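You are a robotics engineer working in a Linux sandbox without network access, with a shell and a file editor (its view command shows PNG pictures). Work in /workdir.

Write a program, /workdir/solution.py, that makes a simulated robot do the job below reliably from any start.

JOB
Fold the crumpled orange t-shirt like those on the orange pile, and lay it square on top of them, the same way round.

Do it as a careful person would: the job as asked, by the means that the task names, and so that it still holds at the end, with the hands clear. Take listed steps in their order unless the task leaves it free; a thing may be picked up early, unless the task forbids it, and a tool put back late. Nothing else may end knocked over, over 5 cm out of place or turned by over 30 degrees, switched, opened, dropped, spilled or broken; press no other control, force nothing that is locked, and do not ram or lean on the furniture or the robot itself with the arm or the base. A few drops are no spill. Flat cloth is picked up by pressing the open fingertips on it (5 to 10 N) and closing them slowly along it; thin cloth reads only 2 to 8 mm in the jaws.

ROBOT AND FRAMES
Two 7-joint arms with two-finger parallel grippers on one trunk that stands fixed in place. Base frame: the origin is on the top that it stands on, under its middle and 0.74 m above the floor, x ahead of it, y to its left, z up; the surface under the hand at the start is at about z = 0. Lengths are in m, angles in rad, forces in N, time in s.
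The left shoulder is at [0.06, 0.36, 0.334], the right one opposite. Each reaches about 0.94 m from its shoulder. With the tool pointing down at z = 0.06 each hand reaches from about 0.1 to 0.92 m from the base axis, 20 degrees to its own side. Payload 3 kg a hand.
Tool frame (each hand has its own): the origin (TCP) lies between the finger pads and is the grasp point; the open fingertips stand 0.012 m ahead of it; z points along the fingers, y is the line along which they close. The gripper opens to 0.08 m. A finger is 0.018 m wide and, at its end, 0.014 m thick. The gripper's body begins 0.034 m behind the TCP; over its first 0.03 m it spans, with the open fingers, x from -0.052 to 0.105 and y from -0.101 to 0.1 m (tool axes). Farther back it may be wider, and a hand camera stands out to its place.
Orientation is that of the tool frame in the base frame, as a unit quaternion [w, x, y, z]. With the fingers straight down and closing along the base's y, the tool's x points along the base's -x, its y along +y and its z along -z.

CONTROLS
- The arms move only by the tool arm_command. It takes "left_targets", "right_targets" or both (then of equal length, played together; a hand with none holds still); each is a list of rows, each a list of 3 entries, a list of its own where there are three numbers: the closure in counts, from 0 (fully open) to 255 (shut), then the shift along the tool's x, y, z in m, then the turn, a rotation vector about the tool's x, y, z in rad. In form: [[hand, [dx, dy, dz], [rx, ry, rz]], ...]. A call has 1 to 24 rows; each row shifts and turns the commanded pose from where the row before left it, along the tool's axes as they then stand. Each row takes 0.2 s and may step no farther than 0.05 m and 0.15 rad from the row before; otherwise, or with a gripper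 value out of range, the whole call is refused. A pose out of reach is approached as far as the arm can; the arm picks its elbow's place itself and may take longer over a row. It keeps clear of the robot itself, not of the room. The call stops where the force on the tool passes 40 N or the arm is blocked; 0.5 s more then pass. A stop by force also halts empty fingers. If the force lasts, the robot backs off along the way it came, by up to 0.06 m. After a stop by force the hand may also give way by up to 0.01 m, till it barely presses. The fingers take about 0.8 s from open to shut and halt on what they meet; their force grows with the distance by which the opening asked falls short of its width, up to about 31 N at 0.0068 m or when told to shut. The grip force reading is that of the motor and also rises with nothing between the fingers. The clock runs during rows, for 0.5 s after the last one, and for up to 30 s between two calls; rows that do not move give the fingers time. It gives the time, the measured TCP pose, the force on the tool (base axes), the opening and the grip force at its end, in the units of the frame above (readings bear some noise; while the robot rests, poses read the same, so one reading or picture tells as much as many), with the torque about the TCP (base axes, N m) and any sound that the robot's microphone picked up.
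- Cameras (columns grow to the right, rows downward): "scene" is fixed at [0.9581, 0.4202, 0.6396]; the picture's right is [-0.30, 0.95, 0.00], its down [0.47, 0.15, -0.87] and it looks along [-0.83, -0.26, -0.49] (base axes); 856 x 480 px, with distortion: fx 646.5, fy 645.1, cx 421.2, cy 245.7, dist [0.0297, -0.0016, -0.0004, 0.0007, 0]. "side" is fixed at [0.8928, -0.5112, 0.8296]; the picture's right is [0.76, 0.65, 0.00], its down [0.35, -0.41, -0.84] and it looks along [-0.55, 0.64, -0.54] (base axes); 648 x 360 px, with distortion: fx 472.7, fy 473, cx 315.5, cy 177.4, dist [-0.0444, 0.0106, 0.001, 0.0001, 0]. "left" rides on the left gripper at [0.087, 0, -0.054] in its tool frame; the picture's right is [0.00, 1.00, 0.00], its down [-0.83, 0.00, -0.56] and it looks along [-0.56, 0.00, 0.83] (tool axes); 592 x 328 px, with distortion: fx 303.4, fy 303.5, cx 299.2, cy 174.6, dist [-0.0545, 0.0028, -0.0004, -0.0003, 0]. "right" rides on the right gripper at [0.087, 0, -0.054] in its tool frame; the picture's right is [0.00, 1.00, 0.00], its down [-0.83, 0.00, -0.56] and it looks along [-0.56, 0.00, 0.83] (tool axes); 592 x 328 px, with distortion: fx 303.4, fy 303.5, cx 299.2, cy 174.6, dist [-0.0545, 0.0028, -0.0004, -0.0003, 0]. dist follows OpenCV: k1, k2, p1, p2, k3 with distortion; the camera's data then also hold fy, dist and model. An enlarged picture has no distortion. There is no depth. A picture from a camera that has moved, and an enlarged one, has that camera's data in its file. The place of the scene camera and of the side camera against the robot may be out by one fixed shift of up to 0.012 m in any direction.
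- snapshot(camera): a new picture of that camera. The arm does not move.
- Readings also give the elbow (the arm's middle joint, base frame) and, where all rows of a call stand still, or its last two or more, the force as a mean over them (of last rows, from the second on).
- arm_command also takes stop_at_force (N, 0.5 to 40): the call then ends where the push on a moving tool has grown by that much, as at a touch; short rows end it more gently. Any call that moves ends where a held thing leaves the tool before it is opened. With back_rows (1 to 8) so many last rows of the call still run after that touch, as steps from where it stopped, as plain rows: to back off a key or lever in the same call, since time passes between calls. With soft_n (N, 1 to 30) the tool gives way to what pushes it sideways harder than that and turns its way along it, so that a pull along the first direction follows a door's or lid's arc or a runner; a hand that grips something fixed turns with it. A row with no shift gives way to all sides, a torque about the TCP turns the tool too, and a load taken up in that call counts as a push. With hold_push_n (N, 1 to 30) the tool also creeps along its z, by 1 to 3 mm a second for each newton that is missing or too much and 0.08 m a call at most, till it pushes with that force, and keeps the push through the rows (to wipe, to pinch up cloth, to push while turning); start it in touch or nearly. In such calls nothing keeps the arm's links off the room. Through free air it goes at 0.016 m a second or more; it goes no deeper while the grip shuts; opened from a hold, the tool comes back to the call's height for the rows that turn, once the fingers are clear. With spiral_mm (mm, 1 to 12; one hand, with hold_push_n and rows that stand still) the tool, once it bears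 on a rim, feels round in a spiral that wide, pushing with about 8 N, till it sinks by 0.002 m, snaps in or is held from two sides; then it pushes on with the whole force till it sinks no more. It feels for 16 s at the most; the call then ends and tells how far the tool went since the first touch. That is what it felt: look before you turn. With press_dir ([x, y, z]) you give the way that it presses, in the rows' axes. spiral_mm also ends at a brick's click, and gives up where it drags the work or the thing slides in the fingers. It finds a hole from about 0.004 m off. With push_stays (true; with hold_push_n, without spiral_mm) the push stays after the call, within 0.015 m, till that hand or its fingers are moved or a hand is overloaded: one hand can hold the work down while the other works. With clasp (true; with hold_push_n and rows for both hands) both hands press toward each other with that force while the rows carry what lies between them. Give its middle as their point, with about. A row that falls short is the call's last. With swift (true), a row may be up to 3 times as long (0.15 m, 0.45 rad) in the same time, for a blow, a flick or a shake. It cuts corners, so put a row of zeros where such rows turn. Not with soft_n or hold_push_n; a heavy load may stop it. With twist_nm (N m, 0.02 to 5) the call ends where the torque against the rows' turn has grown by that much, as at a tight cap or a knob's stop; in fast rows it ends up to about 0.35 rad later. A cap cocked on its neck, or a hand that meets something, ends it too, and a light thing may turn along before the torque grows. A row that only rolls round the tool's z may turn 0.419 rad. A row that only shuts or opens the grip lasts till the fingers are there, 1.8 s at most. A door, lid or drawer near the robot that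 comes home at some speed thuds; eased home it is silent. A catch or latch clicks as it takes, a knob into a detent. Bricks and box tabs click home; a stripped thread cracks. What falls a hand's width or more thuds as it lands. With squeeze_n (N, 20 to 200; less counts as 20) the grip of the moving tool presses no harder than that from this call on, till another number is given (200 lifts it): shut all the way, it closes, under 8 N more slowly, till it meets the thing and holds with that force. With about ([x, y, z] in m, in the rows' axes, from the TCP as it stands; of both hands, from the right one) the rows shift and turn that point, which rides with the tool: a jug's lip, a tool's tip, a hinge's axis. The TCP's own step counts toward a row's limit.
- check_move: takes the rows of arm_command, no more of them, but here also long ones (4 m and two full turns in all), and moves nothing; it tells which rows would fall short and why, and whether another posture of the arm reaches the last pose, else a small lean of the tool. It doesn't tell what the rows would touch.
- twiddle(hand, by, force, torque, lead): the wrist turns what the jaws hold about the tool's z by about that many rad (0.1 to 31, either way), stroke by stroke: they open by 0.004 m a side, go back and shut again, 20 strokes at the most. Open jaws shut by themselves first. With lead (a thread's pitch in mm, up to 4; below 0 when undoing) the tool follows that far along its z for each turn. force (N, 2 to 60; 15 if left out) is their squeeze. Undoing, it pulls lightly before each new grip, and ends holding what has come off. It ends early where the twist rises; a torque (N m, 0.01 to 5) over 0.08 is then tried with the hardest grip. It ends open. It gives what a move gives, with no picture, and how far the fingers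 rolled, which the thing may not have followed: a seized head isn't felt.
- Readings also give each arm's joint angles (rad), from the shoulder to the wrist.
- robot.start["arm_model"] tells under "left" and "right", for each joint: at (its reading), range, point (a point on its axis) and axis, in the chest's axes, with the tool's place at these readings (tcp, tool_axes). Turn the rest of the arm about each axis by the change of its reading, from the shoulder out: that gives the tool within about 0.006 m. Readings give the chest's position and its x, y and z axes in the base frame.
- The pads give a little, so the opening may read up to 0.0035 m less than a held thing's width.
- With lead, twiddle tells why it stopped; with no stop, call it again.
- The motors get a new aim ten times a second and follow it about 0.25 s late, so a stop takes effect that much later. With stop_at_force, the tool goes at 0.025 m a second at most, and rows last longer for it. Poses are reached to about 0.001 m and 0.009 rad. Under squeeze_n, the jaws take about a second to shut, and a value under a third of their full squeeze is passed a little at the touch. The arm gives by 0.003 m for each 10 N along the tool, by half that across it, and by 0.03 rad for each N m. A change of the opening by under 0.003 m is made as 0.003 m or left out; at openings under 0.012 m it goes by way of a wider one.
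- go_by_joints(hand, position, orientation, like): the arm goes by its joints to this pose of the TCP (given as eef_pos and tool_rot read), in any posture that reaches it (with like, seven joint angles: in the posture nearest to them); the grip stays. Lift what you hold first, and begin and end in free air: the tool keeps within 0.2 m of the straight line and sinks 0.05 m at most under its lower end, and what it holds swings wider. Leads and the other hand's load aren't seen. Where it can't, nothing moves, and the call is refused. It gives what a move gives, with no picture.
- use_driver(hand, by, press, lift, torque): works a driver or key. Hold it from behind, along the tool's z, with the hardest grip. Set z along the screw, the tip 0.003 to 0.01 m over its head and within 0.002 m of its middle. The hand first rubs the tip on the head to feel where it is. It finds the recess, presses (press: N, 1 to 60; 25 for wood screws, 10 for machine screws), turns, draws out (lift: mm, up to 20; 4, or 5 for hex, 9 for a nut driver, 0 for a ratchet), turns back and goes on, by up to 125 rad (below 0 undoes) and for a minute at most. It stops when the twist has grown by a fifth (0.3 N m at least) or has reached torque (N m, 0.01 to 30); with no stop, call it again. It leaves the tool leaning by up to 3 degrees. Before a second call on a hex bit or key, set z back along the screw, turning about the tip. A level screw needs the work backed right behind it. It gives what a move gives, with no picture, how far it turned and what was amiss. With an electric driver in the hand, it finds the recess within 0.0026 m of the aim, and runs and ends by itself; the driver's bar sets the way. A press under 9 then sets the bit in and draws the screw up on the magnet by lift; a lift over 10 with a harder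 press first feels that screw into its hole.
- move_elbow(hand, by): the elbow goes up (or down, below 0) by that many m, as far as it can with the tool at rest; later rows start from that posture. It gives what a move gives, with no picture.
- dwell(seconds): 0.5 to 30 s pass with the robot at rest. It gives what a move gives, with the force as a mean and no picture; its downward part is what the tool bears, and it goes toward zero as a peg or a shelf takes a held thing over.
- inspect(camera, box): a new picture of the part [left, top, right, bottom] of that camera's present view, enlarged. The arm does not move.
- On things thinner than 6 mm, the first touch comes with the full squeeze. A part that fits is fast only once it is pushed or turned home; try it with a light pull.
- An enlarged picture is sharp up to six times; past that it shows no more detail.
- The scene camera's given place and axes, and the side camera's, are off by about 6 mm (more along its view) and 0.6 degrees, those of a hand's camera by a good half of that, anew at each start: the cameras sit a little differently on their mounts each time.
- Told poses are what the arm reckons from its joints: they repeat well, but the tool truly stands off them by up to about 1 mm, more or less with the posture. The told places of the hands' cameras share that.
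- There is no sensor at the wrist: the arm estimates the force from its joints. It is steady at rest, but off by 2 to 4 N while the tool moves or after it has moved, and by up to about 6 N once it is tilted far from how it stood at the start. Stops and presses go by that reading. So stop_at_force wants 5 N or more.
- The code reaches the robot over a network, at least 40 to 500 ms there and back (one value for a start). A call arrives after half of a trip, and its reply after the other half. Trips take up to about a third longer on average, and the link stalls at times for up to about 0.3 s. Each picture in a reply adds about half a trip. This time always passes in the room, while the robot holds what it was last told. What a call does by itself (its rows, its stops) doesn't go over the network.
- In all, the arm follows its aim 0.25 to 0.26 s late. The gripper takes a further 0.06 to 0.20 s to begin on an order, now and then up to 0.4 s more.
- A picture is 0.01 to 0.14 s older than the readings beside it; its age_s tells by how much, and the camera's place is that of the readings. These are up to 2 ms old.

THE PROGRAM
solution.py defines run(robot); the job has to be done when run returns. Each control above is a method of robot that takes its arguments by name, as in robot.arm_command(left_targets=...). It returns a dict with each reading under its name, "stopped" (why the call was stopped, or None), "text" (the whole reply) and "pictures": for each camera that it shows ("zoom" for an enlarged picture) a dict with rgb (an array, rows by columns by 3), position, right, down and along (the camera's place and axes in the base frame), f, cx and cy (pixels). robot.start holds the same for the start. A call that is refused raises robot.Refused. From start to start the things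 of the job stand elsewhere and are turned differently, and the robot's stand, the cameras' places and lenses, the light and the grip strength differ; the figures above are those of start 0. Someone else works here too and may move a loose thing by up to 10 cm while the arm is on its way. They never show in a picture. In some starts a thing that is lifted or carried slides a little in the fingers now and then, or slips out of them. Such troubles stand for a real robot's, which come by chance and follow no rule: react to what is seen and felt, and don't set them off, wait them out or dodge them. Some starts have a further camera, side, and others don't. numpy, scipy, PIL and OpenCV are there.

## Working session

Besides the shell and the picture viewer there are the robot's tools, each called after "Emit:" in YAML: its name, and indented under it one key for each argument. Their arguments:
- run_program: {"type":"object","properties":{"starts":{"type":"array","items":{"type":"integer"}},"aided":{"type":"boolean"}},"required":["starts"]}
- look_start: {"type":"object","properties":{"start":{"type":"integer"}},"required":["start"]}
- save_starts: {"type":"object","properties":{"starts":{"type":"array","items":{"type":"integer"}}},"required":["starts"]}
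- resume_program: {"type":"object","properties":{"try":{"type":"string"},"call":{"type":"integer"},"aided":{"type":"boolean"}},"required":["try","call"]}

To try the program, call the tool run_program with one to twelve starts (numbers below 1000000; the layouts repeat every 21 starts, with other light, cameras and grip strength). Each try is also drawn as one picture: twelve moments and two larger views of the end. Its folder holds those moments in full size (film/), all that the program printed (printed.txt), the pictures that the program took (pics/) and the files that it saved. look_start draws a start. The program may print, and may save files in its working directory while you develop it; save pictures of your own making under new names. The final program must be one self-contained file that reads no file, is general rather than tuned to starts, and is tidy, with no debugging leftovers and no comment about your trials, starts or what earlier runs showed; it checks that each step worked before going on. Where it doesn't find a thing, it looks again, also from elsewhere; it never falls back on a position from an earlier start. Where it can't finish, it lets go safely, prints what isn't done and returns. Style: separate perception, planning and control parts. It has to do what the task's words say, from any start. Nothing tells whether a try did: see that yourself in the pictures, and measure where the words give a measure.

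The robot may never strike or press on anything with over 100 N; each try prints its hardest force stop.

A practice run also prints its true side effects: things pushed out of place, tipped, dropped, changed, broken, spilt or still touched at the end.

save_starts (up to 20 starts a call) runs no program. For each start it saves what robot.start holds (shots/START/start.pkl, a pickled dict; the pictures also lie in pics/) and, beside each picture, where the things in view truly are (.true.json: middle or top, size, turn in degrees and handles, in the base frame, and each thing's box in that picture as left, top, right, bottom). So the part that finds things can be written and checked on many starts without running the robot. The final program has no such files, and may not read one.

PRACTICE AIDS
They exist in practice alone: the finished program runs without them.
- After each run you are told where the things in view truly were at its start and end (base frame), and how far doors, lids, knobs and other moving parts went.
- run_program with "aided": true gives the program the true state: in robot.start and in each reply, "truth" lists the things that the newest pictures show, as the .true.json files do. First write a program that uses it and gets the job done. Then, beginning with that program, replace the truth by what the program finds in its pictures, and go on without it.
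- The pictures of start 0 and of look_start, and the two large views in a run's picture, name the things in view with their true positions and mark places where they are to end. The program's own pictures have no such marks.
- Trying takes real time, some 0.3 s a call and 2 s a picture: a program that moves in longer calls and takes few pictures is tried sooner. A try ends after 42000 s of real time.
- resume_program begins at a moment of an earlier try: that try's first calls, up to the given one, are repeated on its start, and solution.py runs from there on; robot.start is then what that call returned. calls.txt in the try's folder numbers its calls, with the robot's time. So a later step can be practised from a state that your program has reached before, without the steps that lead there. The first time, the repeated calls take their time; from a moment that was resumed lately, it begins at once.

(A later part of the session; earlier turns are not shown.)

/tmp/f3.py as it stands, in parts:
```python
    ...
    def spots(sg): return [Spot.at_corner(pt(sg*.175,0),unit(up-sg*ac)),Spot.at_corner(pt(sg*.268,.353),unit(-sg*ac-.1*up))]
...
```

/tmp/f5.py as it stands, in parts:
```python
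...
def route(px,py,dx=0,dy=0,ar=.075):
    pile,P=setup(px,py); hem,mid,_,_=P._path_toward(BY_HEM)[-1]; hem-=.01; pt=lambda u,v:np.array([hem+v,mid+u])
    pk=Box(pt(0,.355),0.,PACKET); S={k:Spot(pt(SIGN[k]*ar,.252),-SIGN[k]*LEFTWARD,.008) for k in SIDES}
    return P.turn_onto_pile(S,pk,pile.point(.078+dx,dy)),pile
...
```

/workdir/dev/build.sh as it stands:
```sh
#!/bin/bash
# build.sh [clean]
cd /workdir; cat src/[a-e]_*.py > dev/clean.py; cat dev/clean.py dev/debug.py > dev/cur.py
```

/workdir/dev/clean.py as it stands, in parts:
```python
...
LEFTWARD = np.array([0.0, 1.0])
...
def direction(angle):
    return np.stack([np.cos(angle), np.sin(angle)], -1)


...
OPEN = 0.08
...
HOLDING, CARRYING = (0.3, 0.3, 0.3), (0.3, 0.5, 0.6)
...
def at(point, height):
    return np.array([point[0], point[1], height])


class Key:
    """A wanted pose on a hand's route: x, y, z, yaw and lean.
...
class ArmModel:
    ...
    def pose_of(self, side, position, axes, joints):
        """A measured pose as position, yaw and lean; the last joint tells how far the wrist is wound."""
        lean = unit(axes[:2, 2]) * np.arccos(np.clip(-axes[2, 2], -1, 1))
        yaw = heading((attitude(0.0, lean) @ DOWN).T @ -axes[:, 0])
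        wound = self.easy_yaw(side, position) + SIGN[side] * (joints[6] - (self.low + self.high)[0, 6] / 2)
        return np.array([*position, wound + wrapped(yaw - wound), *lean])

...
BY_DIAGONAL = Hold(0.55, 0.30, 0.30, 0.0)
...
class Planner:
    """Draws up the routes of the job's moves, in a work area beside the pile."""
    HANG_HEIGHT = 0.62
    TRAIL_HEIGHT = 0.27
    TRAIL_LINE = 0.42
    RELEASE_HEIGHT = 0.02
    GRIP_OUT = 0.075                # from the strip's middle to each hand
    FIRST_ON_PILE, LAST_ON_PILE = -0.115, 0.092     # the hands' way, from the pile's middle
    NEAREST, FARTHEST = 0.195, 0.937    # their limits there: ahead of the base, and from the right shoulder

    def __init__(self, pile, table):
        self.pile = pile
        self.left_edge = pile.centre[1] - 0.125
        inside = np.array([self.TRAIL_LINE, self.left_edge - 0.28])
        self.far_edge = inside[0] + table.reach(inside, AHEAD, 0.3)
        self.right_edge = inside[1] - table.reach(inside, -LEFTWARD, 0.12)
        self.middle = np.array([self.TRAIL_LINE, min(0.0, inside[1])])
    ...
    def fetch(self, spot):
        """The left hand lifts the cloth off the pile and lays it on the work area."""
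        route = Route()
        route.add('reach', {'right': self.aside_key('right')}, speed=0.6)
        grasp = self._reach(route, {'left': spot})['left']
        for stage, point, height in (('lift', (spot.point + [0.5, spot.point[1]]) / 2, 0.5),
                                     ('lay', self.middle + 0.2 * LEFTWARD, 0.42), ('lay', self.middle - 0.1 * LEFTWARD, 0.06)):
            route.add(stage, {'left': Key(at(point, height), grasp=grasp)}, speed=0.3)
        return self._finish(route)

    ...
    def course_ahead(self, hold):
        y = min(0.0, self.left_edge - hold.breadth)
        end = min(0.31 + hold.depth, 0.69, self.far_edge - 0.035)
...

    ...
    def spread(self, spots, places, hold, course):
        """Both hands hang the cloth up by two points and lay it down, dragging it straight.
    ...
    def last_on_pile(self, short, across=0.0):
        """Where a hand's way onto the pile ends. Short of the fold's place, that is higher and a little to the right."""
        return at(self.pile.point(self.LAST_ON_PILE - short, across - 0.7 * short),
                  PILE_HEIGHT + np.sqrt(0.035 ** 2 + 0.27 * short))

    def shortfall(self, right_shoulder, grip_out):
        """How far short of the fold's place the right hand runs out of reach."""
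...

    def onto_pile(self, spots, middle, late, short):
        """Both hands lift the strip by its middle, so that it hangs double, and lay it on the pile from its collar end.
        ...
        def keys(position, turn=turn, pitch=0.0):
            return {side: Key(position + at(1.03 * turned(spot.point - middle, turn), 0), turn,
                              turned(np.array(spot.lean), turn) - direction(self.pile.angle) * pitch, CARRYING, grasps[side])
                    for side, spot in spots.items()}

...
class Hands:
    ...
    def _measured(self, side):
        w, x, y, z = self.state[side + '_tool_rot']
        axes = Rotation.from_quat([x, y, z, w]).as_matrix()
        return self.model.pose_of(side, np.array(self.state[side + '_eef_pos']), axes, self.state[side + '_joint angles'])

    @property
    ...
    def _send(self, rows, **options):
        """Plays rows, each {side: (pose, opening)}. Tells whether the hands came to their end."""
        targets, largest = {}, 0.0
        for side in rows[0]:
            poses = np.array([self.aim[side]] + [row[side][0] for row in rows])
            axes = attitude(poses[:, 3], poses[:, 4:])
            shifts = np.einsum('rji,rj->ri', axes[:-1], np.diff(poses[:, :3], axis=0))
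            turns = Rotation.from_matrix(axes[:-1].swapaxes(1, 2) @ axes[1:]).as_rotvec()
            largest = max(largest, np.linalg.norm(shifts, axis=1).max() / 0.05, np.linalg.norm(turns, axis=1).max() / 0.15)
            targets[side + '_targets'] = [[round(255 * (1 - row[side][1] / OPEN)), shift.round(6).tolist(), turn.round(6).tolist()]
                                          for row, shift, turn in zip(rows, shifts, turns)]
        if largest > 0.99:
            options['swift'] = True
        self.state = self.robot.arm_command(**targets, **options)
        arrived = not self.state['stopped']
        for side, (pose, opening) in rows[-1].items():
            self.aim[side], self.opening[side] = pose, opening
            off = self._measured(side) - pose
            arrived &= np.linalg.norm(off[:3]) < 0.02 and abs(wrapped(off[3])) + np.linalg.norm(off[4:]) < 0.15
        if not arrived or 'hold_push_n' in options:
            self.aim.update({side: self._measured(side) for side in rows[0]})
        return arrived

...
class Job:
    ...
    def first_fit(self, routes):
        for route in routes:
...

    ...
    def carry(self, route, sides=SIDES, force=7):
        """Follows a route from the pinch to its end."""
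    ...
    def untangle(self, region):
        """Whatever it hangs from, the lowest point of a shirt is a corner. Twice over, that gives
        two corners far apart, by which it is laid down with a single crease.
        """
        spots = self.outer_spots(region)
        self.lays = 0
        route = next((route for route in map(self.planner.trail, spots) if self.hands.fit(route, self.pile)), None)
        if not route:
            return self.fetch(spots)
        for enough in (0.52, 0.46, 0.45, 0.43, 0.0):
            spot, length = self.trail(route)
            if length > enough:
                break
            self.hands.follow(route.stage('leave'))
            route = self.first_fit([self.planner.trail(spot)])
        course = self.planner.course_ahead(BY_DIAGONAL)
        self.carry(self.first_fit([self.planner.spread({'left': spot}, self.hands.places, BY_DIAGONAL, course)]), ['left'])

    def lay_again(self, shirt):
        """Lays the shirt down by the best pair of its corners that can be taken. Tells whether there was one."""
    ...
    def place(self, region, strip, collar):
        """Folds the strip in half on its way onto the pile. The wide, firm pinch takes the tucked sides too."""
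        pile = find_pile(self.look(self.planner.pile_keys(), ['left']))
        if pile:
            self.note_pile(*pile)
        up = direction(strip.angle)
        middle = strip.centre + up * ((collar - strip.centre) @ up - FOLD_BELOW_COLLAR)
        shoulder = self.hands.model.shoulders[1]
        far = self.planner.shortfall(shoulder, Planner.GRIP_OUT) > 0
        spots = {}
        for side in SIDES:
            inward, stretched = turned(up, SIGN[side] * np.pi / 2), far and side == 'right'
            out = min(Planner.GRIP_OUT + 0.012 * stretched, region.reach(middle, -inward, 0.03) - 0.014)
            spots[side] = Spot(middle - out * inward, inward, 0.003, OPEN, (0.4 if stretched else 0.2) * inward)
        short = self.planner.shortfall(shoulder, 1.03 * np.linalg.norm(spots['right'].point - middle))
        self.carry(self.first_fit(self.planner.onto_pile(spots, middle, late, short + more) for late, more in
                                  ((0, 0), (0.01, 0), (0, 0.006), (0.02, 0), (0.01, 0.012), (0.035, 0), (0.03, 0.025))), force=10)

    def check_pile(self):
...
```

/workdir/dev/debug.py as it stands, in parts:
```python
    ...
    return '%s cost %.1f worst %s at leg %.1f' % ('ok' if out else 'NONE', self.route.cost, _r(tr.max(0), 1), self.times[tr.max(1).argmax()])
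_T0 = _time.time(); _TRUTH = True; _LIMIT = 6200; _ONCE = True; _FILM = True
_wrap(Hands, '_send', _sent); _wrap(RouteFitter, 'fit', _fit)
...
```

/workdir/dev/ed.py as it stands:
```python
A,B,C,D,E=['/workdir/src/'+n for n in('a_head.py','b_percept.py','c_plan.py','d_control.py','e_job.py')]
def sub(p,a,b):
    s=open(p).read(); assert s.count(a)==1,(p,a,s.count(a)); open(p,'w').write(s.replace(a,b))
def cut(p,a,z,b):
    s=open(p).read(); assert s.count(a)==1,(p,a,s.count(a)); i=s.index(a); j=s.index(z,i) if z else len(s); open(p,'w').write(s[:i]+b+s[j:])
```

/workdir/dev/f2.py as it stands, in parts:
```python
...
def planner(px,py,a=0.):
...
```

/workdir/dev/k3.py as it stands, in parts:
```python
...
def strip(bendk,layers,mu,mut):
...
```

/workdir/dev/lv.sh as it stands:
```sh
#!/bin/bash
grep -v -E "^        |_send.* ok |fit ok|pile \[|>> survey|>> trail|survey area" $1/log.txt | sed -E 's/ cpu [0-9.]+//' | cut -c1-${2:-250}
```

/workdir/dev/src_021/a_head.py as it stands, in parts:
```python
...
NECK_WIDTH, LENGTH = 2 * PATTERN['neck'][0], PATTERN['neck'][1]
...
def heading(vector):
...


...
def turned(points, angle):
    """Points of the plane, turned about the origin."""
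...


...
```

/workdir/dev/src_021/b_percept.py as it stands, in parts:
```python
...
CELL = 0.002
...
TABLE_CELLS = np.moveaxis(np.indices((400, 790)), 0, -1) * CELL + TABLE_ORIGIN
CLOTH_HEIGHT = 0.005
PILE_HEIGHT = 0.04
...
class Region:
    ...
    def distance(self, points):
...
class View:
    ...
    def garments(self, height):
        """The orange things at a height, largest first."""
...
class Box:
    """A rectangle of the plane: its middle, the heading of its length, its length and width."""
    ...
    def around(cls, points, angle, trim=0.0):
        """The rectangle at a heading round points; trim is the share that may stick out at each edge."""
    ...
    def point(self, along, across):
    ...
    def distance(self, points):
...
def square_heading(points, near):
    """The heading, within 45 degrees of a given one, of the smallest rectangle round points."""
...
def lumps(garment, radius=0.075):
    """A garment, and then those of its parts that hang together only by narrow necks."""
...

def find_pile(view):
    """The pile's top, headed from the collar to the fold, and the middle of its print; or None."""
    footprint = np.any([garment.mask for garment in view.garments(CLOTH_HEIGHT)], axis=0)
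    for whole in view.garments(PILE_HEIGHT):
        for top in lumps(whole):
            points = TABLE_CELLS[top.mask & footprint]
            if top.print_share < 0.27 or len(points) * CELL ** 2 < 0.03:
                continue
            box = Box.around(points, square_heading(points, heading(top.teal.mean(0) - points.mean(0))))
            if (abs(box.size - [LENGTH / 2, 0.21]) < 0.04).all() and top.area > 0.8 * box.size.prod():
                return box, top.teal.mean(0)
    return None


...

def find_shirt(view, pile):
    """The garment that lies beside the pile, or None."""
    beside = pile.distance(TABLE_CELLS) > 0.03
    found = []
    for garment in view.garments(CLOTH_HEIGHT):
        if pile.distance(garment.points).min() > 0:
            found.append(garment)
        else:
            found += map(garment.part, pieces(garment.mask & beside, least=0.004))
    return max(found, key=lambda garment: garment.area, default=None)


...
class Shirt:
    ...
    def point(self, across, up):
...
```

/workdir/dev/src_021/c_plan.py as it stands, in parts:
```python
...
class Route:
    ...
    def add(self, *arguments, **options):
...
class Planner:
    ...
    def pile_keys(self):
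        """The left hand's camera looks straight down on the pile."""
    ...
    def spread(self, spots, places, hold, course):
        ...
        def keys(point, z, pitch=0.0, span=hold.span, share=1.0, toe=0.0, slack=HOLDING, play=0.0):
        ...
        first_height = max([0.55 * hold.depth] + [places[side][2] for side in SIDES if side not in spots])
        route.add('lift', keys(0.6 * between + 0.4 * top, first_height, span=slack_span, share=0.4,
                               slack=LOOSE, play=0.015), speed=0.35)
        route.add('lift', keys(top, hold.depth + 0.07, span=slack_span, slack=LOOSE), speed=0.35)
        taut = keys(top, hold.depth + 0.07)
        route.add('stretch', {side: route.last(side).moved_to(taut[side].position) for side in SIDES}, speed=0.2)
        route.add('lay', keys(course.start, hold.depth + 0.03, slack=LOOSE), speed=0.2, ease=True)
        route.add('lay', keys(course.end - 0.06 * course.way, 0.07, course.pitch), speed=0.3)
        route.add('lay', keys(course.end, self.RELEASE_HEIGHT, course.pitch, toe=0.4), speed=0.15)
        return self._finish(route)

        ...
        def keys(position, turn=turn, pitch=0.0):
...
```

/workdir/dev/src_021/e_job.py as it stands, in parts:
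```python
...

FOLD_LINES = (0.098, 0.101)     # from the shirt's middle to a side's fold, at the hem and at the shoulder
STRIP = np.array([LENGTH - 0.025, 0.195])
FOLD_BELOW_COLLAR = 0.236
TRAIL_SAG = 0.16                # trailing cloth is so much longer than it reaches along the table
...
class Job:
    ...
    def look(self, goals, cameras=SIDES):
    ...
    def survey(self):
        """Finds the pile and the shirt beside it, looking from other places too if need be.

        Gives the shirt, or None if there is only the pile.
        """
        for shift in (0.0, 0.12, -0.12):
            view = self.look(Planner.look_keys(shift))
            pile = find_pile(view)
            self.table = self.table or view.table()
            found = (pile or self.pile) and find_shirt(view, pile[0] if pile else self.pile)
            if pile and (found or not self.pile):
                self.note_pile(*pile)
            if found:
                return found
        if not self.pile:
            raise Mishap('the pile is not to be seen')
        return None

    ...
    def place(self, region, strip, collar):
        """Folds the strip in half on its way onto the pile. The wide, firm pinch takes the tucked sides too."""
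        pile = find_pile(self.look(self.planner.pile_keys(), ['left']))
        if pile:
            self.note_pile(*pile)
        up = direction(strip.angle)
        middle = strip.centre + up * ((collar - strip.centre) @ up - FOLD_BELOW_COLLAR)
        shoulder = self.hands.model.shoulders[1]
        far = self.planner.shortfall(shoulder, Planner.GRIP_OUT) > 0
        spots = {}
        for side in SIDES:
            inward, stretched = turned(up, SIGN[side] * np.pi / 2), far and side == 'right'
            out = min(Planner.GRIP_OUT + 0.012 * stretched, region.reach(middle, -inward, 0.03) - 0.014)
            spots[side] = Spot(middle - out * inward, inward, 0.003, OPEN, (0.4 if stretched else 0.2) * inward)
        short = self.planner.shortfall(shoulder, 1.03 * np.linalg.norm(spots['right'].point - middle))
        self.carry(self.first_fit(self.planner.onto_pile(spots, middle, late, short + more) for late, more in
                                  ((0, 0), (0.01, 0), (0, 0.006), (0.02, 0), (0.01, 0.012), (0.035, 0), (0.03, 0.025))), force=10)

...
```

View /workdir/pics/o.png

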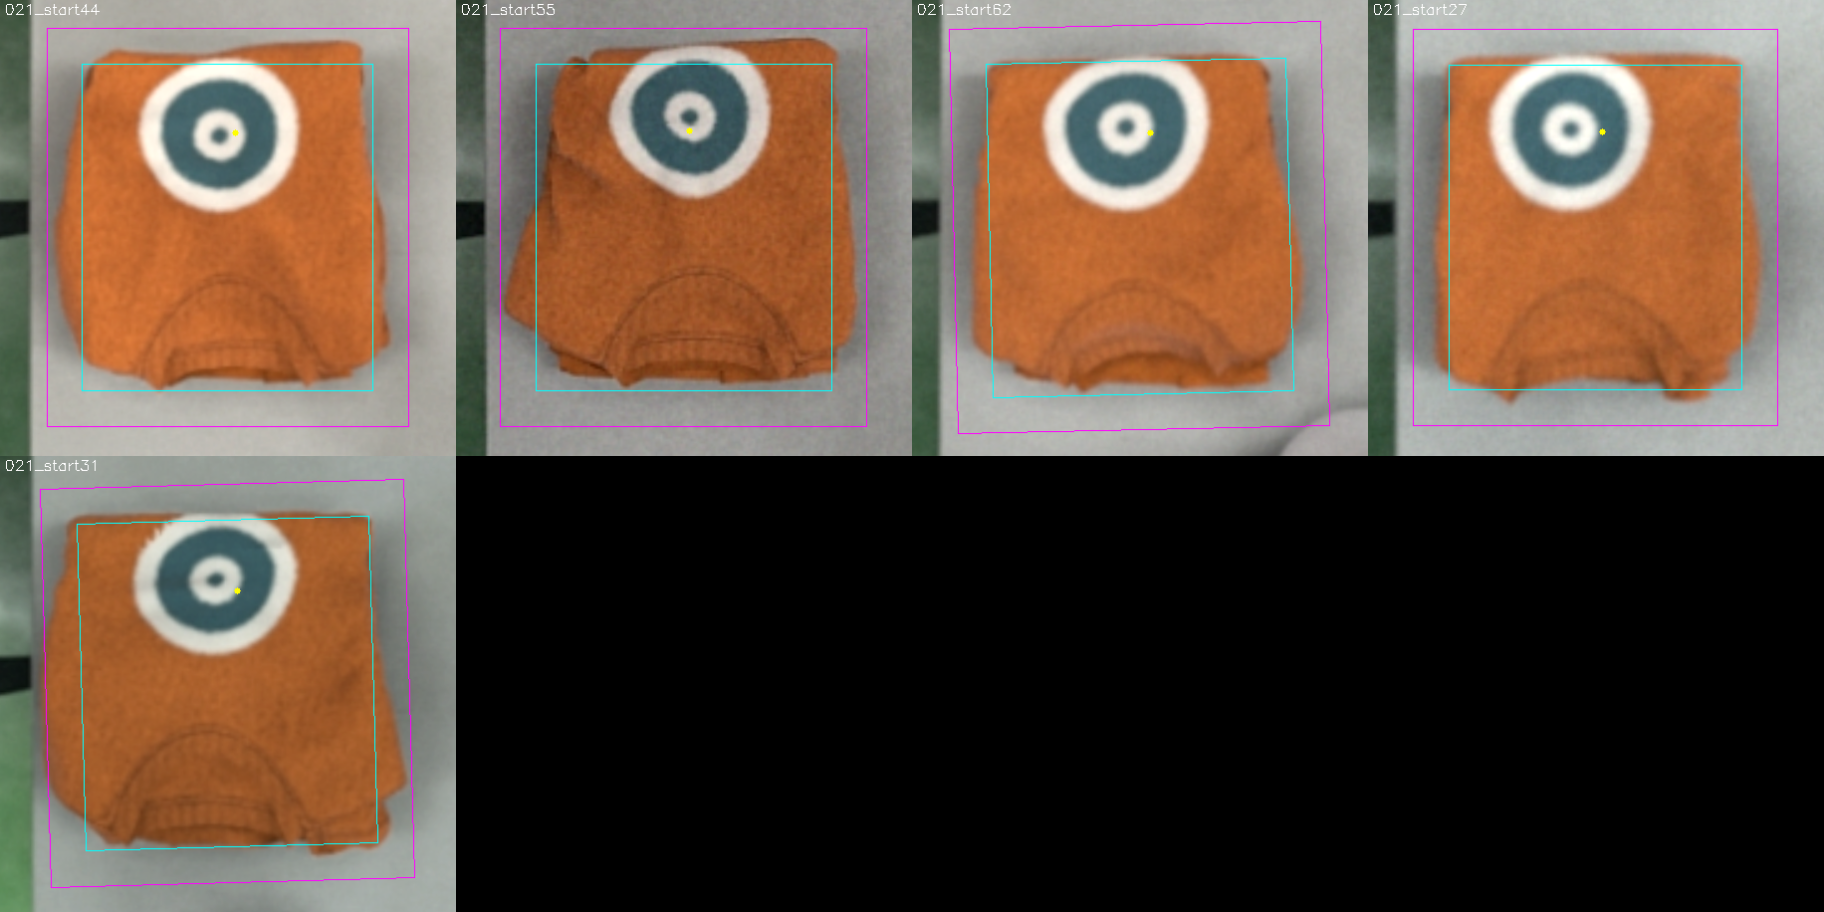

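```bash
cd /workdir; PYTHONPATH=dev python3 - <<'EOF'
from ed import *
# 1 pile identity
cut(B,'def find_pile(view):','def find_shirt(view, pile):','''def find_pile(view, known=None):
    """The pile's top, headed from the collar to the fold, and the middle of its print; or None.

    Where the pile has been seen before, only what lies close to that place counts.
    """
    footprint = np.any([garment.mask for garment in view.garments(CLOTH_HEIGHT)], axis=0)
    for whole in view.garments(PILE_HEIGHT):
        for top in lumps(whole):
            points = TABLE_CELLS[top.mask & footprint]
            if top.print_share < 0.27 or len(points) * CELL ** 2 < 0.03:
                continue
            box = Box.around(points, square_heading(points, heading(top.teal.mean(0) - points.mean(0))))
            shaped = (abs(box.size - [LENGTH / 2, 0.21]) < 0.04).all() and top.area > 0.8 * box.size.prod()
            if shaped and (not known or np.linalg.norm(box.centre - known.centre) < 0.14):
                return box, top.teal.mean(0)
    return None


def misplacement(view, pile, pile_print):
    """How far a shirt on the pile sticks out over an edge, and how far its print is off the pile's
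    lengthwise or off the middle sideways.
    """
    for top in view.garments(PILE_HEIGHT + 0.015):
        if top.distance(pile.centre) < 0 and top.print_share > 0.4:
            box = Box.around(top.points, pile.angle, trim=0.002)
            overhang = abs(turned(box.centre - pile.centre, -pile.angle)) + (box.size - pile.size) / 2
            wanted = pile.point(turned(pile_print - pile.centre, -pile.angle)[0], 0)
            return overhang.max(), abs(turned(top.teal.mean(0) - wanted, -pile.angle)).max()
    return np.inf, np.inf


''')
sub(E,"            pile = find_pile(view)\n","            pile = find_pile(view, self.pile)\n")
sub(E,"pile = find_pile(self.look(self.planner.pile_keys(), ['left']))","pile = find_pile(self.look(self.planner.pile_keys(), ['left']), self.pile)")
sub(E,"FOLD_LINES = (0.098, 0.101)","FOLD_LINES = (0.098, 0.093)")
sub(E,"FOLD_BELOW_COLLAR = 0.236","FOLD_BELOW_COLLAR = 0.241")
sub(C,"""        route.add('lay', keys(course.end, self.RELEASE_HEIGHT, course.pitch, toe=0.4), speed=0.15)
""","""        release_height = self.RELEASE_HEIGHT + 0.04 * max(abs(course.pitch) - 0.25, 0)
        route.add('lay', keys(course.end, release_height, course.pitch, toe=0.4), speed=0.15)
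""")
EOF
dev/lv.sh runs/021_start55 200 | grep -n -B12 -A10 "SHORT" | head -120
```

```text
1->> untangle t=4.5
2-   trail length 0.477 tail [0.386, -0.103]
3-   trail length 0.482 tail [0.429, -0.096]
4-   spread {'left': [0.429, -0.096]} 0.55 [[0.26, 0.0], [0.61, 0.0]]
5-   stretch short by 0.000
6-   __init__ area 0.64 open 0 misfit 2.5 uneven 8 left -1 teal 0.88 lie [0.51, -0.18, 5.43, 0.86, 0.11, 0.01, 0.01, 0.09] [('h', 1, [0.62, -0.286], 5.3), ('h', -1, [0.316, -0.018], 22.0), ('s', 1, [0.2
7->> lay_again t=62.1
8-   spread {'left': [0.604, 0.228], 'right': [0.312, -0.124]} 0.47 [[0.72, 0.0], [0.32, 0.0]]
9-   stretch short by 0.000
10:   _send 9 rows t=82.3 real=1625 SHORT stopped in row 1 (left hand): the force on the tool passed its limit at 50 N (the readings {}
11-   __init__ area 0.78 open 0 misfit 4.7 uneven -1 left 1 teal 0.83 lie [0.67, -0.01, 1.52, 1.62, 0.36, 0.03, 0.01, 0.01] [('h', 1, [0.682, 0.154], 0.0), ('h', -1, [0.67, -0.19], 0.3), ('s', 1, [0.308,
12->> lay_again t=85.5
13-   spread {'left': [0.664, 0.141], 'right': [0.655, -0.174]} 0.312 [[0.19, 0.0], [0.69, 0.0]]
14-   stretch short by 0.000
15-   __init__ area 0.87 open 1 misfit 0.3 uneven 2 left 1 teal 0.93 lie [0.71, 0.01, 1.56, 0.0, 1.0, 0.03, 0.0, 0.0] [('h', 1, [0.704, 0.174], 0.2), ('h', -1, [0.712, -0.162], 0.1), ('s', 1, [0.394, 0.1
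16->> tuck_sides t=110.3
17->> tuck t=110.3
18-   tuck middle [0.243, 0.013] up [-1.0, 0.021]
19->> tuck t=134.4
20-   tuck middle [0.239, -0.01] up [-1.0, 0.021]
```

```bash
cd /workdir; grep -n -B16 -A14 "SHORT stopped" runs/021_start55/log.txt | cut -c1-220; for r in runs/021_start*; do echo $r; grep -A3 "spread.*0.72, 0.0\|spread.*\[0.32" $r/log.txt | head -2 | cut -c1-150; done
```

```text
82-        l p=[0.604, 0.23, 0.014] F=[-1.9, -0.7, 6.9] w=0.0054 q=[0.5, 0.6, -0.2, 2.1, 0.3, 0.4, -1.3]
83-        r p=[0.311, -0.124, 0.015] F=[1.0, 0.9, 4.1] w=0.0038 q=[0.7, 0.3, 0.0, 2.8, 0.0, -0.0, 0.2]
84-        [{'top_z': 0.035, 'own_corners': [[0.604, -0.25, 0.023], [0.458, -0.047, 0.004], [0.603, 0.248, 0.035], [0.293, -0.135, 0.007]], 'neck': [0.421, 0.122, 0.002]}] cpu 0.1
85-   _send 7 rows t=74.9 real=1441 ok {}
86-        l p=[0.499, 0.214, 0.419] F=[0.4, -0.7, -0.8] w=0.0052 q=[0.6, -0.3, -0.3, 2.2, -0.1, 1.3, -1.2]
87-        r p=[0.501, -0.216, 0.42] F=[0.4, 0.5, -0.1] w=0.0038 q=[0.5, -0.3, -0.2, 2.2, -0.1, 1.3, -1.2]
88-        [{'top_z': 0.441, 'own_corners': [[0.484, -0.181, 0.047], [0.54, 0.147, 0.06], [0.502, 0.231, 0.441], [0.5, -0.24, 0.413]], 'neck': [0.472, 0.03, 0.311]}] cpu 0.0
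89-   _send 1 rows t=76.3 real=1480 ok {'stop_at_force': 5}
90-        l p=[0.499, 0.233, 0.419] F=[0.0, -1.8, -0.3] w=0.0052 q=[0.6, -0.3, -0.3, 2.2, -0.1, 1.3, -1.2]
91-        r p=[0.501, -0.236, 0.42] F=[-0.2, 0.6, -0.8] w=0.0038 q=[0.5, -0.3, -0.2, 2.2, -0.1, 1.3, -1.2]
92-        [{'top_z': 0.441, 'own_corners': [[0.515, -0.178, 0.052], [0.496, 0.158, 0.07], [0.502, 0.25, 0.441], [0.499, -0.259, 0.413]], 'neck': [0.487, 0.028, 0.338]}] cpu 0.0
93-   stretch short by 0.000 cpu 0.0
94-   _send 17 rows t=80.3 real=1582 ok {}
95-        l p=[0.32, 0.236, 0.018] F=[1.8, -0.4, 5.7] w=0.0047 q=[0.7, 0.3, -0.2, 2.8, 0.5, 0.5, -1.2]
96-        r p=[0.32, -0.236, 0.018] F=[0.7, -1.4, 6.7] w=0.0036 q=[0.6, 0.3, -0.2, 2.8, 0.4, 0.5, -1.1]
97-        [{'top_z': 0.039, 'own_corners': [[0.676, -0.193, 0.006], [0.682, 0.158, 0.002], [0.325, 0.253, 0.039], [0.309, -0.256, 0.016]], 'neck': [0.354, 0.029, 0.003]}] cpu 0.1
98:   _send 9 rows t=82.3 real=1625 SHORT stopped in row 1 (left hand): the force on the tool passed its limit at 50 N (the readings {}
99-        l p=[0.314, 0.233, 0.022] F=[-0.1, 0.7, 3.3] w=0.0266 q=[0.7, 0.2, -0.2, 2.8, 0.5, 0.5, -1.2]
100-        r p=[0.319, -0.235, 0.023] F=[-1.4, -1.4, 7.1] w=0.0355 q=[0.6, 0.2, -0.2, 2.8, 0.4, 0.5, -1.1]
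101-        [{'top_z': 0.034, 'own_corners': [[0.675, -0.194, 0.005], [0.682, 0.158, 0.002], [0.304, 0.25, 0.03], [0.3, -0.246, 0.001]], 'neck': [0.357, 0.029, 0.002]}] cpu 0.0
102->> survey t=82.3
103-   fit ok cost 0.0 worst [0.0, 0.0, 0.0, 0.0, 0.0, 0.0, 0.0, 0.0] at leg 1.0 cpu 0.3
104-   _send 9 rows t=85.5 real=1662 ok {}
105-        l p=[0.365, 0.2, 0.639] F=[0.1, -0.1, -0.6] w=0.0797 q=[0.4, -0.3, -0.0, 1.5, 0.2, 2.2, 0.5]
106-        r p=[0.364, -0.2, 0.638] F=[-0.4, -0.9, 1.1] w=0.0797 q=[0.4, -0.3, -0.0, 1.5, 0.2, 2.2, 0.5]
107-        [{'top_z': 0.034, 'own_corners': [[0.675, -0.194, 0.005], [0.682, 0.158, 0.002], [0.303, 0.248, 0.032], [0.3, -0.244, 0.001]], 'neck': [0.357, 0.029, 0.002]}] cpu 0.0
108-   pile [0.371, 0.579] -0.0 [0.226, 0.194] print [0.439, 0.573]
109-   survey area 0.78 cpu 1.0
110-   __init__ area 0.78 open 0 misfit 4.7 uneven -1 left 1 teal 0.83 lie [0.67, -0.01, 1.52, 1.62, 0.36, 0.03, 0.01, 0.01] [('h', 1, [0.682, 0.154], 0.0), ('h', -1, [0.67, -0.19], 0.3), ('s', 1, [0.308, 0.254], 0.8), (
111->> lay_again t=85.5
112-   spread {'left': [0.664, 0.141], 'right': [0.655, -0.174]} 0.312 [[0.19, 0.0], [0.69, 0.0]] cpu 0.0
runs/021_start26
runs/021_start27
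   spread {'left': [0.601, 0.204], 'right': [0.342, -0.19]} 0.47 [[0.72, -0.02], [0.32, -0.02]] cpu 0.0
   fit ok cost 0.2 worst [0.0, 0.0, 0.0, 0.0, 0.0, 0.0, 0.0, 0.0] at leg 2.0 cpu 0.5
runs/021_start31
runs/021_start44
   spread {'left': [0.6, 0.268], 'right': [0.339, -0.09]} 0.47 [[0.72, 0.0], [0.32, 0.0]] cpu 0.0
   fit ok cost 0.0 worst [0.0, 0.0, 0.0, 0.0, 0.0, 0.0, 0.0, 0.0] at leg 10.0 cpu 1.0
runs/021_start55
   spread {'left': [0.604, 0.228], 'right': [0.312, -0.124]} 0.47 [[0.72, 0.0], [0.32, 0.0]] cpu 0.0
   fit ok cost 0.0 worst [0.0, 0.0, 0.0, 0.0, 0.0, 0.0, 0.0, 0.0] at leg 10.0 cpu 1.0
runs/021_start62
```

```bash
cd /workdir; dev/build.sh; awk 'length>120{print FILENAME": "FNR": "length}' src/*.py; python3 -m pyflakes dev/clean.py 2>&1 | head; python3 - <<'EOF'
import re,ast
s=open('/workdir/dev/clean.py').read()
names=set()
for n in ast.walk(ast.parse(s)):
    if isinstance(n,(ast.FunctionDef,ast.ClassDef)): names.add(n.name)
    if isinstance(n,ast.Name) and isinstance(n.ctx,ast.Store): names.add(n.id)
    if isinstance(n,ast.Attribute) and isinstance(n.ctx,ast.Store): names.add(n.attr)
    if isinstance(n,ast.arg): names.add(n.arg)
for n in sorted(names):
    if len(re.findall(r'\b'+n+r'\b',s))<2: print('once',n)
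EOF
wc dev/clean.py
```

```text
src/c_plan.py: 446: 127
src/c_plan.py: 544: 121
src/c_plan.py: 566: 125
src/d_control.py: 22: 122
src/d_control.py: 40: 123
src/d_control.py: 41: 131
src/e_job.py: 152: 123
src/e_job.py: 220: 130
python3.13: No module named pyflakes
 1473  8483 73384 dev/clean.py
```

```bash
cd /workdir; PYTHONPATH=dev python3 - <<'EOF'
from ed import *
sub(C,"""        for stage, point, height in (('lift', (spot.point + [0.5, spot.point[1]]) / 2, 0.5),
                                     ('lay', self.middle + 0.2 * LEFTWARD, 0.42), ('lay', self.middle - 0.1 * LEFTWARD, 0.06)):
""","""        for stage, point, height in (('lift', (spot.point + [0.5, spot.point[1]]) / 2, 0.5),
                                     ('lay', self.middle + 0.2 * LEFTWARD, 0.42),
                                     ('lay', self.middle - 0.1 * LEFTWARD, 0.06)):
""")
sub(C,'''"""Where a hand's way onto the pile ends. Short of the fold's place, that is higher and a little to the right."""''',
'''"""Where a hand's way onto the pile ends; short of the fold's place, higher and a little to the right."""''')
sub(C,"""            return {side: Key(position + at(1.03 * turned(spot.point - middle, turn), 0), turn,
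                              turned(np.array(spot.lean), turn) - direction(self.pile.angle) * pitch, CARRYING, grasps[side])
""","""            lean = -direction(self.pile.angle) * pitch
            return {side: Key(position + at(self.TAUT * turned(spot.point - middle, turn), 0), turn,
                              turned(np.array(spot.lean), turn) + lean, CARRYING, grasps[side])
""")
sub(C,"""    GRIP_OUT = 0.075                # from the strip's middle to each hand
""","""    GRIP_OUT = 0.075                # from the strip's middle to each hand
    TAUT = 1.03                     # the hands part by so much to keep the fold straight
""")
sub(D,"""        return self.model.pose_of(side, np.array(self.state[side + '_eef_pos']), axes, self.state[side + '_joint angles'])
""","""        position, joints = np.array(self.state[side + '_eef_pos']), self.state[side + '_joint angles']
        return self.model.pose_of(side, position, axes, joints)
""")
sub(D,"""        targets, largest = {}, 0.0
""","""        targets = {}
""")
sub(D,"""            largest = max(largest, np.linalg.norm(shifts, axis=1).max() / 0.05, np.linalg.norm(turns, axis=1).max() / 0.15)
            targets[side + '_targets'] = [[round(255 * (1 - row[side][1] / OPEN)), shift.round(6).tolist(), turn.round(6).tolist()]
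                                          for row, shift, turn in zip(rows, shifts, turns)]
        if largest > 0.99:
            options['swift'] = True
""","""            closures = [round(255 * (1 - row[side][1] / OPEN)) for row in rows]
            targets[side + '_targets'] = [[closure, shift.round(6).tolist(), turn.round(6).tolist()]
                                          for closure, shift, turn in zip(closures, shifts, turns)]
            if np.linalg.norm(shifts, axis=1).max() > 0.0495 or np.linalg.norm(turns, axis=1).max() > 0.1485:
                options['swift'] = True
""")
sub(E,"""        course = self.planner.course_ahead(BY_DIAGONAL)
        self.carry(self.first_fit([self.planner.spread({'left': spot}, self.hands.places, BY_DIAGONAL, course)]), ['left'])
""","""        course = self.planner.course_ahead(BY_DIAGONAL)
        route = self.planner.spread({'left': spot}, self.hands.places, BY_DIAGONAL, course)
        self.carry(self.first_fit([route]), ['left'])
""")
sub(E,"""        short = self.planner.shortfall(shoulder, 1.03 * np.linalg.norm(spots['right'].point - middle))
        self.carry(self.first_fit(self.planner.onto_pile(spots, middle, late, short + more) for late, more in
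                                  ((0, 0), (0.01, 0), (0, 0.006), (0.02, 0), (0.01, 0.012), (0.035, 0), (0.03, 0.025))), force=10)
""","""        short = self.planner.shortfall(shoulder, Planner.TAUT * np.linalg.norm(spots['right'].point - middle))
        concessions = (0, 0), (0.01, 0), (0, 0.006), (0.02, 0), (0.01, 0.012), (0.035, 0), (0.03, 0.025)
        routes = (self.planner.onto_pile(spots, middle, late, short + more) for late, more in concessions)
        self.carry(self.first_fit(routes), force=10)
""")
s=open(A).read().rstrip('\n')+'\n\n\n'; open(A,'w').write(s)
for f in (B,C,D):
    s=open(f).read().strip('\n')+'\n\n\n'; open(f,'w').write(s)
s=open(E).read().strip('\n')+'\n'; open(E,'w').write(s)
EOF
sed -i 's/_LIMIT = 6200; _ONCE = True/_LIMIT = 11000; _ONCE = False/' dev/debug.py; dev/build.sh; awk 'length>120{print FILENAME": "FNR": "length}' src/*.py; grep -n -B4 -A2 "^# =====" dev/clean.py | cut -c1-100; (time python3 dev/runlocal.py 2 20 -o /workdir/local/flat -k "dict(bendk=.006,layers=1,h=.014,flat=(.42,-.05,2.2,True))") 2>&1 | tail -20
```

```text
77-            break
78-    return best, costs.min(1)
79-
80-
81:# ======================================================================== perception
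82-
83-CELL = 0.002
--
444-        doubt = (np.linalg.norm(point - expected) / 0.035) ** 2 + (max(blunt - 0.55, 0) / 0.15) 
445-        return Corner(point, inward, doubt + 8 * self._mixed(np.vstack([expected, under_fingers]
446-
447-
448:# ======================================================================== planning
449-
450-DOWN = np.diag([-1.0, 1.0, -1.0])
--
1059-                              {'left': corners[sign], 'right': corners[-sign]}, hold, handed))
1060-    return [entry[1:] for entry in sorted(rated, key=lambda entry: entry[0])]
1061-
1062-
1063:# ======================================================================== control
1064-
1065-class Mishap(Exception):
--
1201-    def pictures(self, sides):
1202-        return [self.robot.snapshot(camera=side)['pictures'][side] for side in sides]
1203-
1204-
1205:# ======================================================================== the job
1206-
1207-FOLD_LINES = (0.098, 0.093)     # from the shirt's middle to a side's fold, at the hem and at t
    ~~~~~~~^^
  File "/workdir/dev/mock.py", line 162, in begin
    if s.c.x[:,2].max()<-.3 or np.ptp(s.c.x[:,:3],axis=0).max()<.08 or s.t>400: raise RuntimeError('shirt lost or time up')
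                                                                                ^^^^^^^^^^^^^^^^^^^^^^^^^^^^^^^^^^^^^^^^^^^
RuntimeError: shirt lost or time up

2 sim 241s busy 206s real 202s {'ok': False, 'edges': [106, -909, -89, -1073], 'neck': [9, -1000], 'top': 1.03, 'zmax': 0.044} warn 0 | RuntimeError: shirt lost or time up tate = self.robot.arm_command(**targets, **options)
                 ~~~~~~~~~~~~~~~~~~~~~~^^^^^^^^^^^^^^^^^^^^^^
  File "/workdir/dev/mock.py", line 173, in arm_command
    s.begin(); stopped=None; short=False; F0={k:s.H[k]['F'].copy() for k in rows}
    ~~~~~~~^^
  File "/workdir/dev/mock.py", line 162, in begin
    if s.c.x[:,2].max()<-.3 or np.ptp(s.c.x[:,:3],axis=0).max()<.08 or s.t>400: raise RuntimeError('shirt lost or time up')
                                                                                ^^^^^^^^^^^^^^^^^^^^^^^^^^^^^^^^^^^^^^^^^^^
RuntimeError: shirt lost or time up


real	3m22.578s
user	6m8.832s
sys	0m2.605s
```

```bash
cd /workdir; ls local/flat local/flat/* | head -40; cat dev/lv.sh; for d in local/flat/2 local/flat/20; do echo == $d; dev/lv.sh $d 170 | head -70; done
```

```text
local/flat:
0
1
11
12
13
2
20
3
4
5

local/flat/0:
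end.pkl
film.png
log.txt
pics
printed.txt
warn.txt

local/flat/1:
end.pkl
film.png
log.txt
pics
printed.txt
warn.txt

local/flat/11:
end.pkl
film.png
log.txt
pics
printed.txt
warn.txt

local/flat/12:
end.pkl
film.png
log.txt
#!/bin/bash
grep -v -E "^        |_send.* ok |fit ok|pile \[|>> survey|>> trail|survey area" $1/log.txt | sed -E 's/ cpu [0-9.]+//' | cut -c1-${2:-250}
== local/flat/2
   __init__ area 0.97 open 1 misfit 0.1 uneven 2 left 1 teal 1.18 lie [0.62, 0.1, 2.2, 0.0, 1.0, 0.03, 0.0, 0.0] [('h', 1, [0.516, 0.234], 0.6), ('h', -1, [0.714, -0.044]
>> lay_again t=3.3
   spread {'left': [0.51, 0.213], 'right': [0.693, -0.039]} 0.312 [[0.19, 0.0], [0.69, 0.0]]
   stretch short by 0.000
   __init__ area 0.93 open 1 misfit 0.1 uneven 3 left 1 teal 1.18 lie [0.72, 0.01, 1.59, 0.0, 1.0, 0.03, 0.0, 0.0] [('h', 1, [0.708, 0.174], 0.5), ('h', -1, [0.7, -0.158]
>> tuck_sides t=24.6
>> tuck t=24.6
   tuck middle [0.248, -0.001] up [-1.0, -0.014]
>> tuck t=41.3
   tuck middle [0.249, -0.034] up [-1.0, -0.014]
   tuck_sides strip [0.486, 0.0] -178.4 [0.452, 0.204] out 0.012 widths [[102, 103], [101, 103], [100, 101], [102, 101], [100, 89]]
>> place t=57.7
   onto_pile {'left': [0.494, 0.075], 'right': [0.498, -0.087]} [0.0, 0.03]
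   TOP edges out (near, right, far, left) [-0.002, 0.034, 0.016, 0.016] print [-0.011, -0.012] 0.003032
   check on the pile it sticks out by 0.032 m and its print is off by 0.012 m
zoom failed 'scene'
zoom failed 'side'
>> fetch t=84.6
   _send 5 rows t=91.3 real=52 SHORT None {'hold_push_n': 7}
   _send 5 rows t=96.0 real=55 SHORT None {'hold_push_n': 10}
>> untangle t=106.4
>> fetch t=106.4
>> untangle t=119.0
>> fetch t=119.0
   survey nothing
>> fetch t=131.7
   _send 5 rows t=139.3 real=91 SHORT None {'hold_push_n': 7}
   _send 5 rows t=144.0 real=94 SHORT None {'hold_push_n': 10}
>> untangle t=155.0
   trail length 0.353 tail [0.408, -0.225]
   trail length 0.325 tail [0.383, -0.257]
   trail length 0.208 tail [0.382, -0.398]
   trail length 0.269 tail [0.442, -0.526]
   _send 5 rows t=212.2 real=142 SHORT None {'hold_push_n': 7}
   _send 5 rows t=216.8 real=146 SHORT None {'hold_push_n': 10}
>> untangle t=220.0
   trail length 0.415 tail [0.491, -0.659]
   _send 5 rows t=239.7 real=193 SHORT None {'hold_push_n': 7}
== local/flat/20
   __init__ area 0.93 open 1 misfit 2.5 uneven 49 left 1 teal 1.18 lie [0.61, 0.1, 2.21, 0.0, 1.0, 0.03, 0.0, 0.0] [('h', 1, [0.514, 0.226], 0.3), ('h', -1, [0.638, -0.04
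>> lay_again t=1.5
   spread {'left': [0.197, 0.082], 'right': [0.479, -0.31]} 0.47 [[0.66, 0.0], [0.26, 0.0]]
   stretch short by 0.000
   __init__ area 0.87 open 1 misfit 2.3 uneven 32 left 1 teal 1.18 lie [0.67, -0.0, 1.55, 0.0, 1.0, 0.03, 0.0, 0.0] [('h', 1, [0.64, 0.162], 2.0), ('h', -1, [0.642, -0.17
>> lay_again t=22.6
   spread {'left': [0.625, 0.146], 'right': [0.626, -0.159]} 0.312 [[0.1, 0.0], [0.6, 0.0]]
   stretch short by 0.000
   __init__ area 0.89 open 1 misfit 0.7 uneven 8 left 1 teal 1.19 lie [0.64, 0.0, 1.54, 0.0, 1.0, 0.03, 0.0, 0.0] [('h', 1, [0.622, 0.17], 0.4), ('h', -1, [0.614, -0.166]
>> tuck_sides t=42.0
>> tuck t=42.0
   tuck middle [0.169, 0.01] up [-1.0, 0.021]
>> tuck t=57.2
   tuck middle [0.172, -0.02] up [-1.0, 0.021]
   tuck_sides strip [0.397, -0.0] 179.1 [0.43, 0.205] out 0.011 widths [[103, 90], [101, 104], [100, 103], [100, 102], [101, 102]]
>> place t=74.2
   onto_pile {'left': [0.418, 0.074], 'right': [0.415, -0.076]} [0.0, 0.0]
   TOP edges out (near, right, far, left) [-0.004, 0.028, 0.02, 0.01] print [0.002, 0.01] 0.004412
   check on the pile it sticks out by 0.026 m and its print is off by 0.010 m
zoom failed 'scene'
zoom failed 'side'
>> fetch t=99.2
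   _send 5 rows t=105.6 real=62 SHORT None {'hold_push_n': 7}
>> untangle t=116.1
   trail length 0.247 tail [0.444, -0.539]
   _send 5 rows t=133.9 real=81 SHORT None {'hold_push_n': 7}
   trail length 0.204 tail [0.391, -0.452]
   trail length 0.320 tail [0.407, -0.612]
   _send 5 rows t=161.0 real=104 SHORT None {'hold_push_n': 7}
   _send 5 rows t=165.4 real=108 SHORT None {'hold_push_n': 10}
>> untangle t=168.9
```

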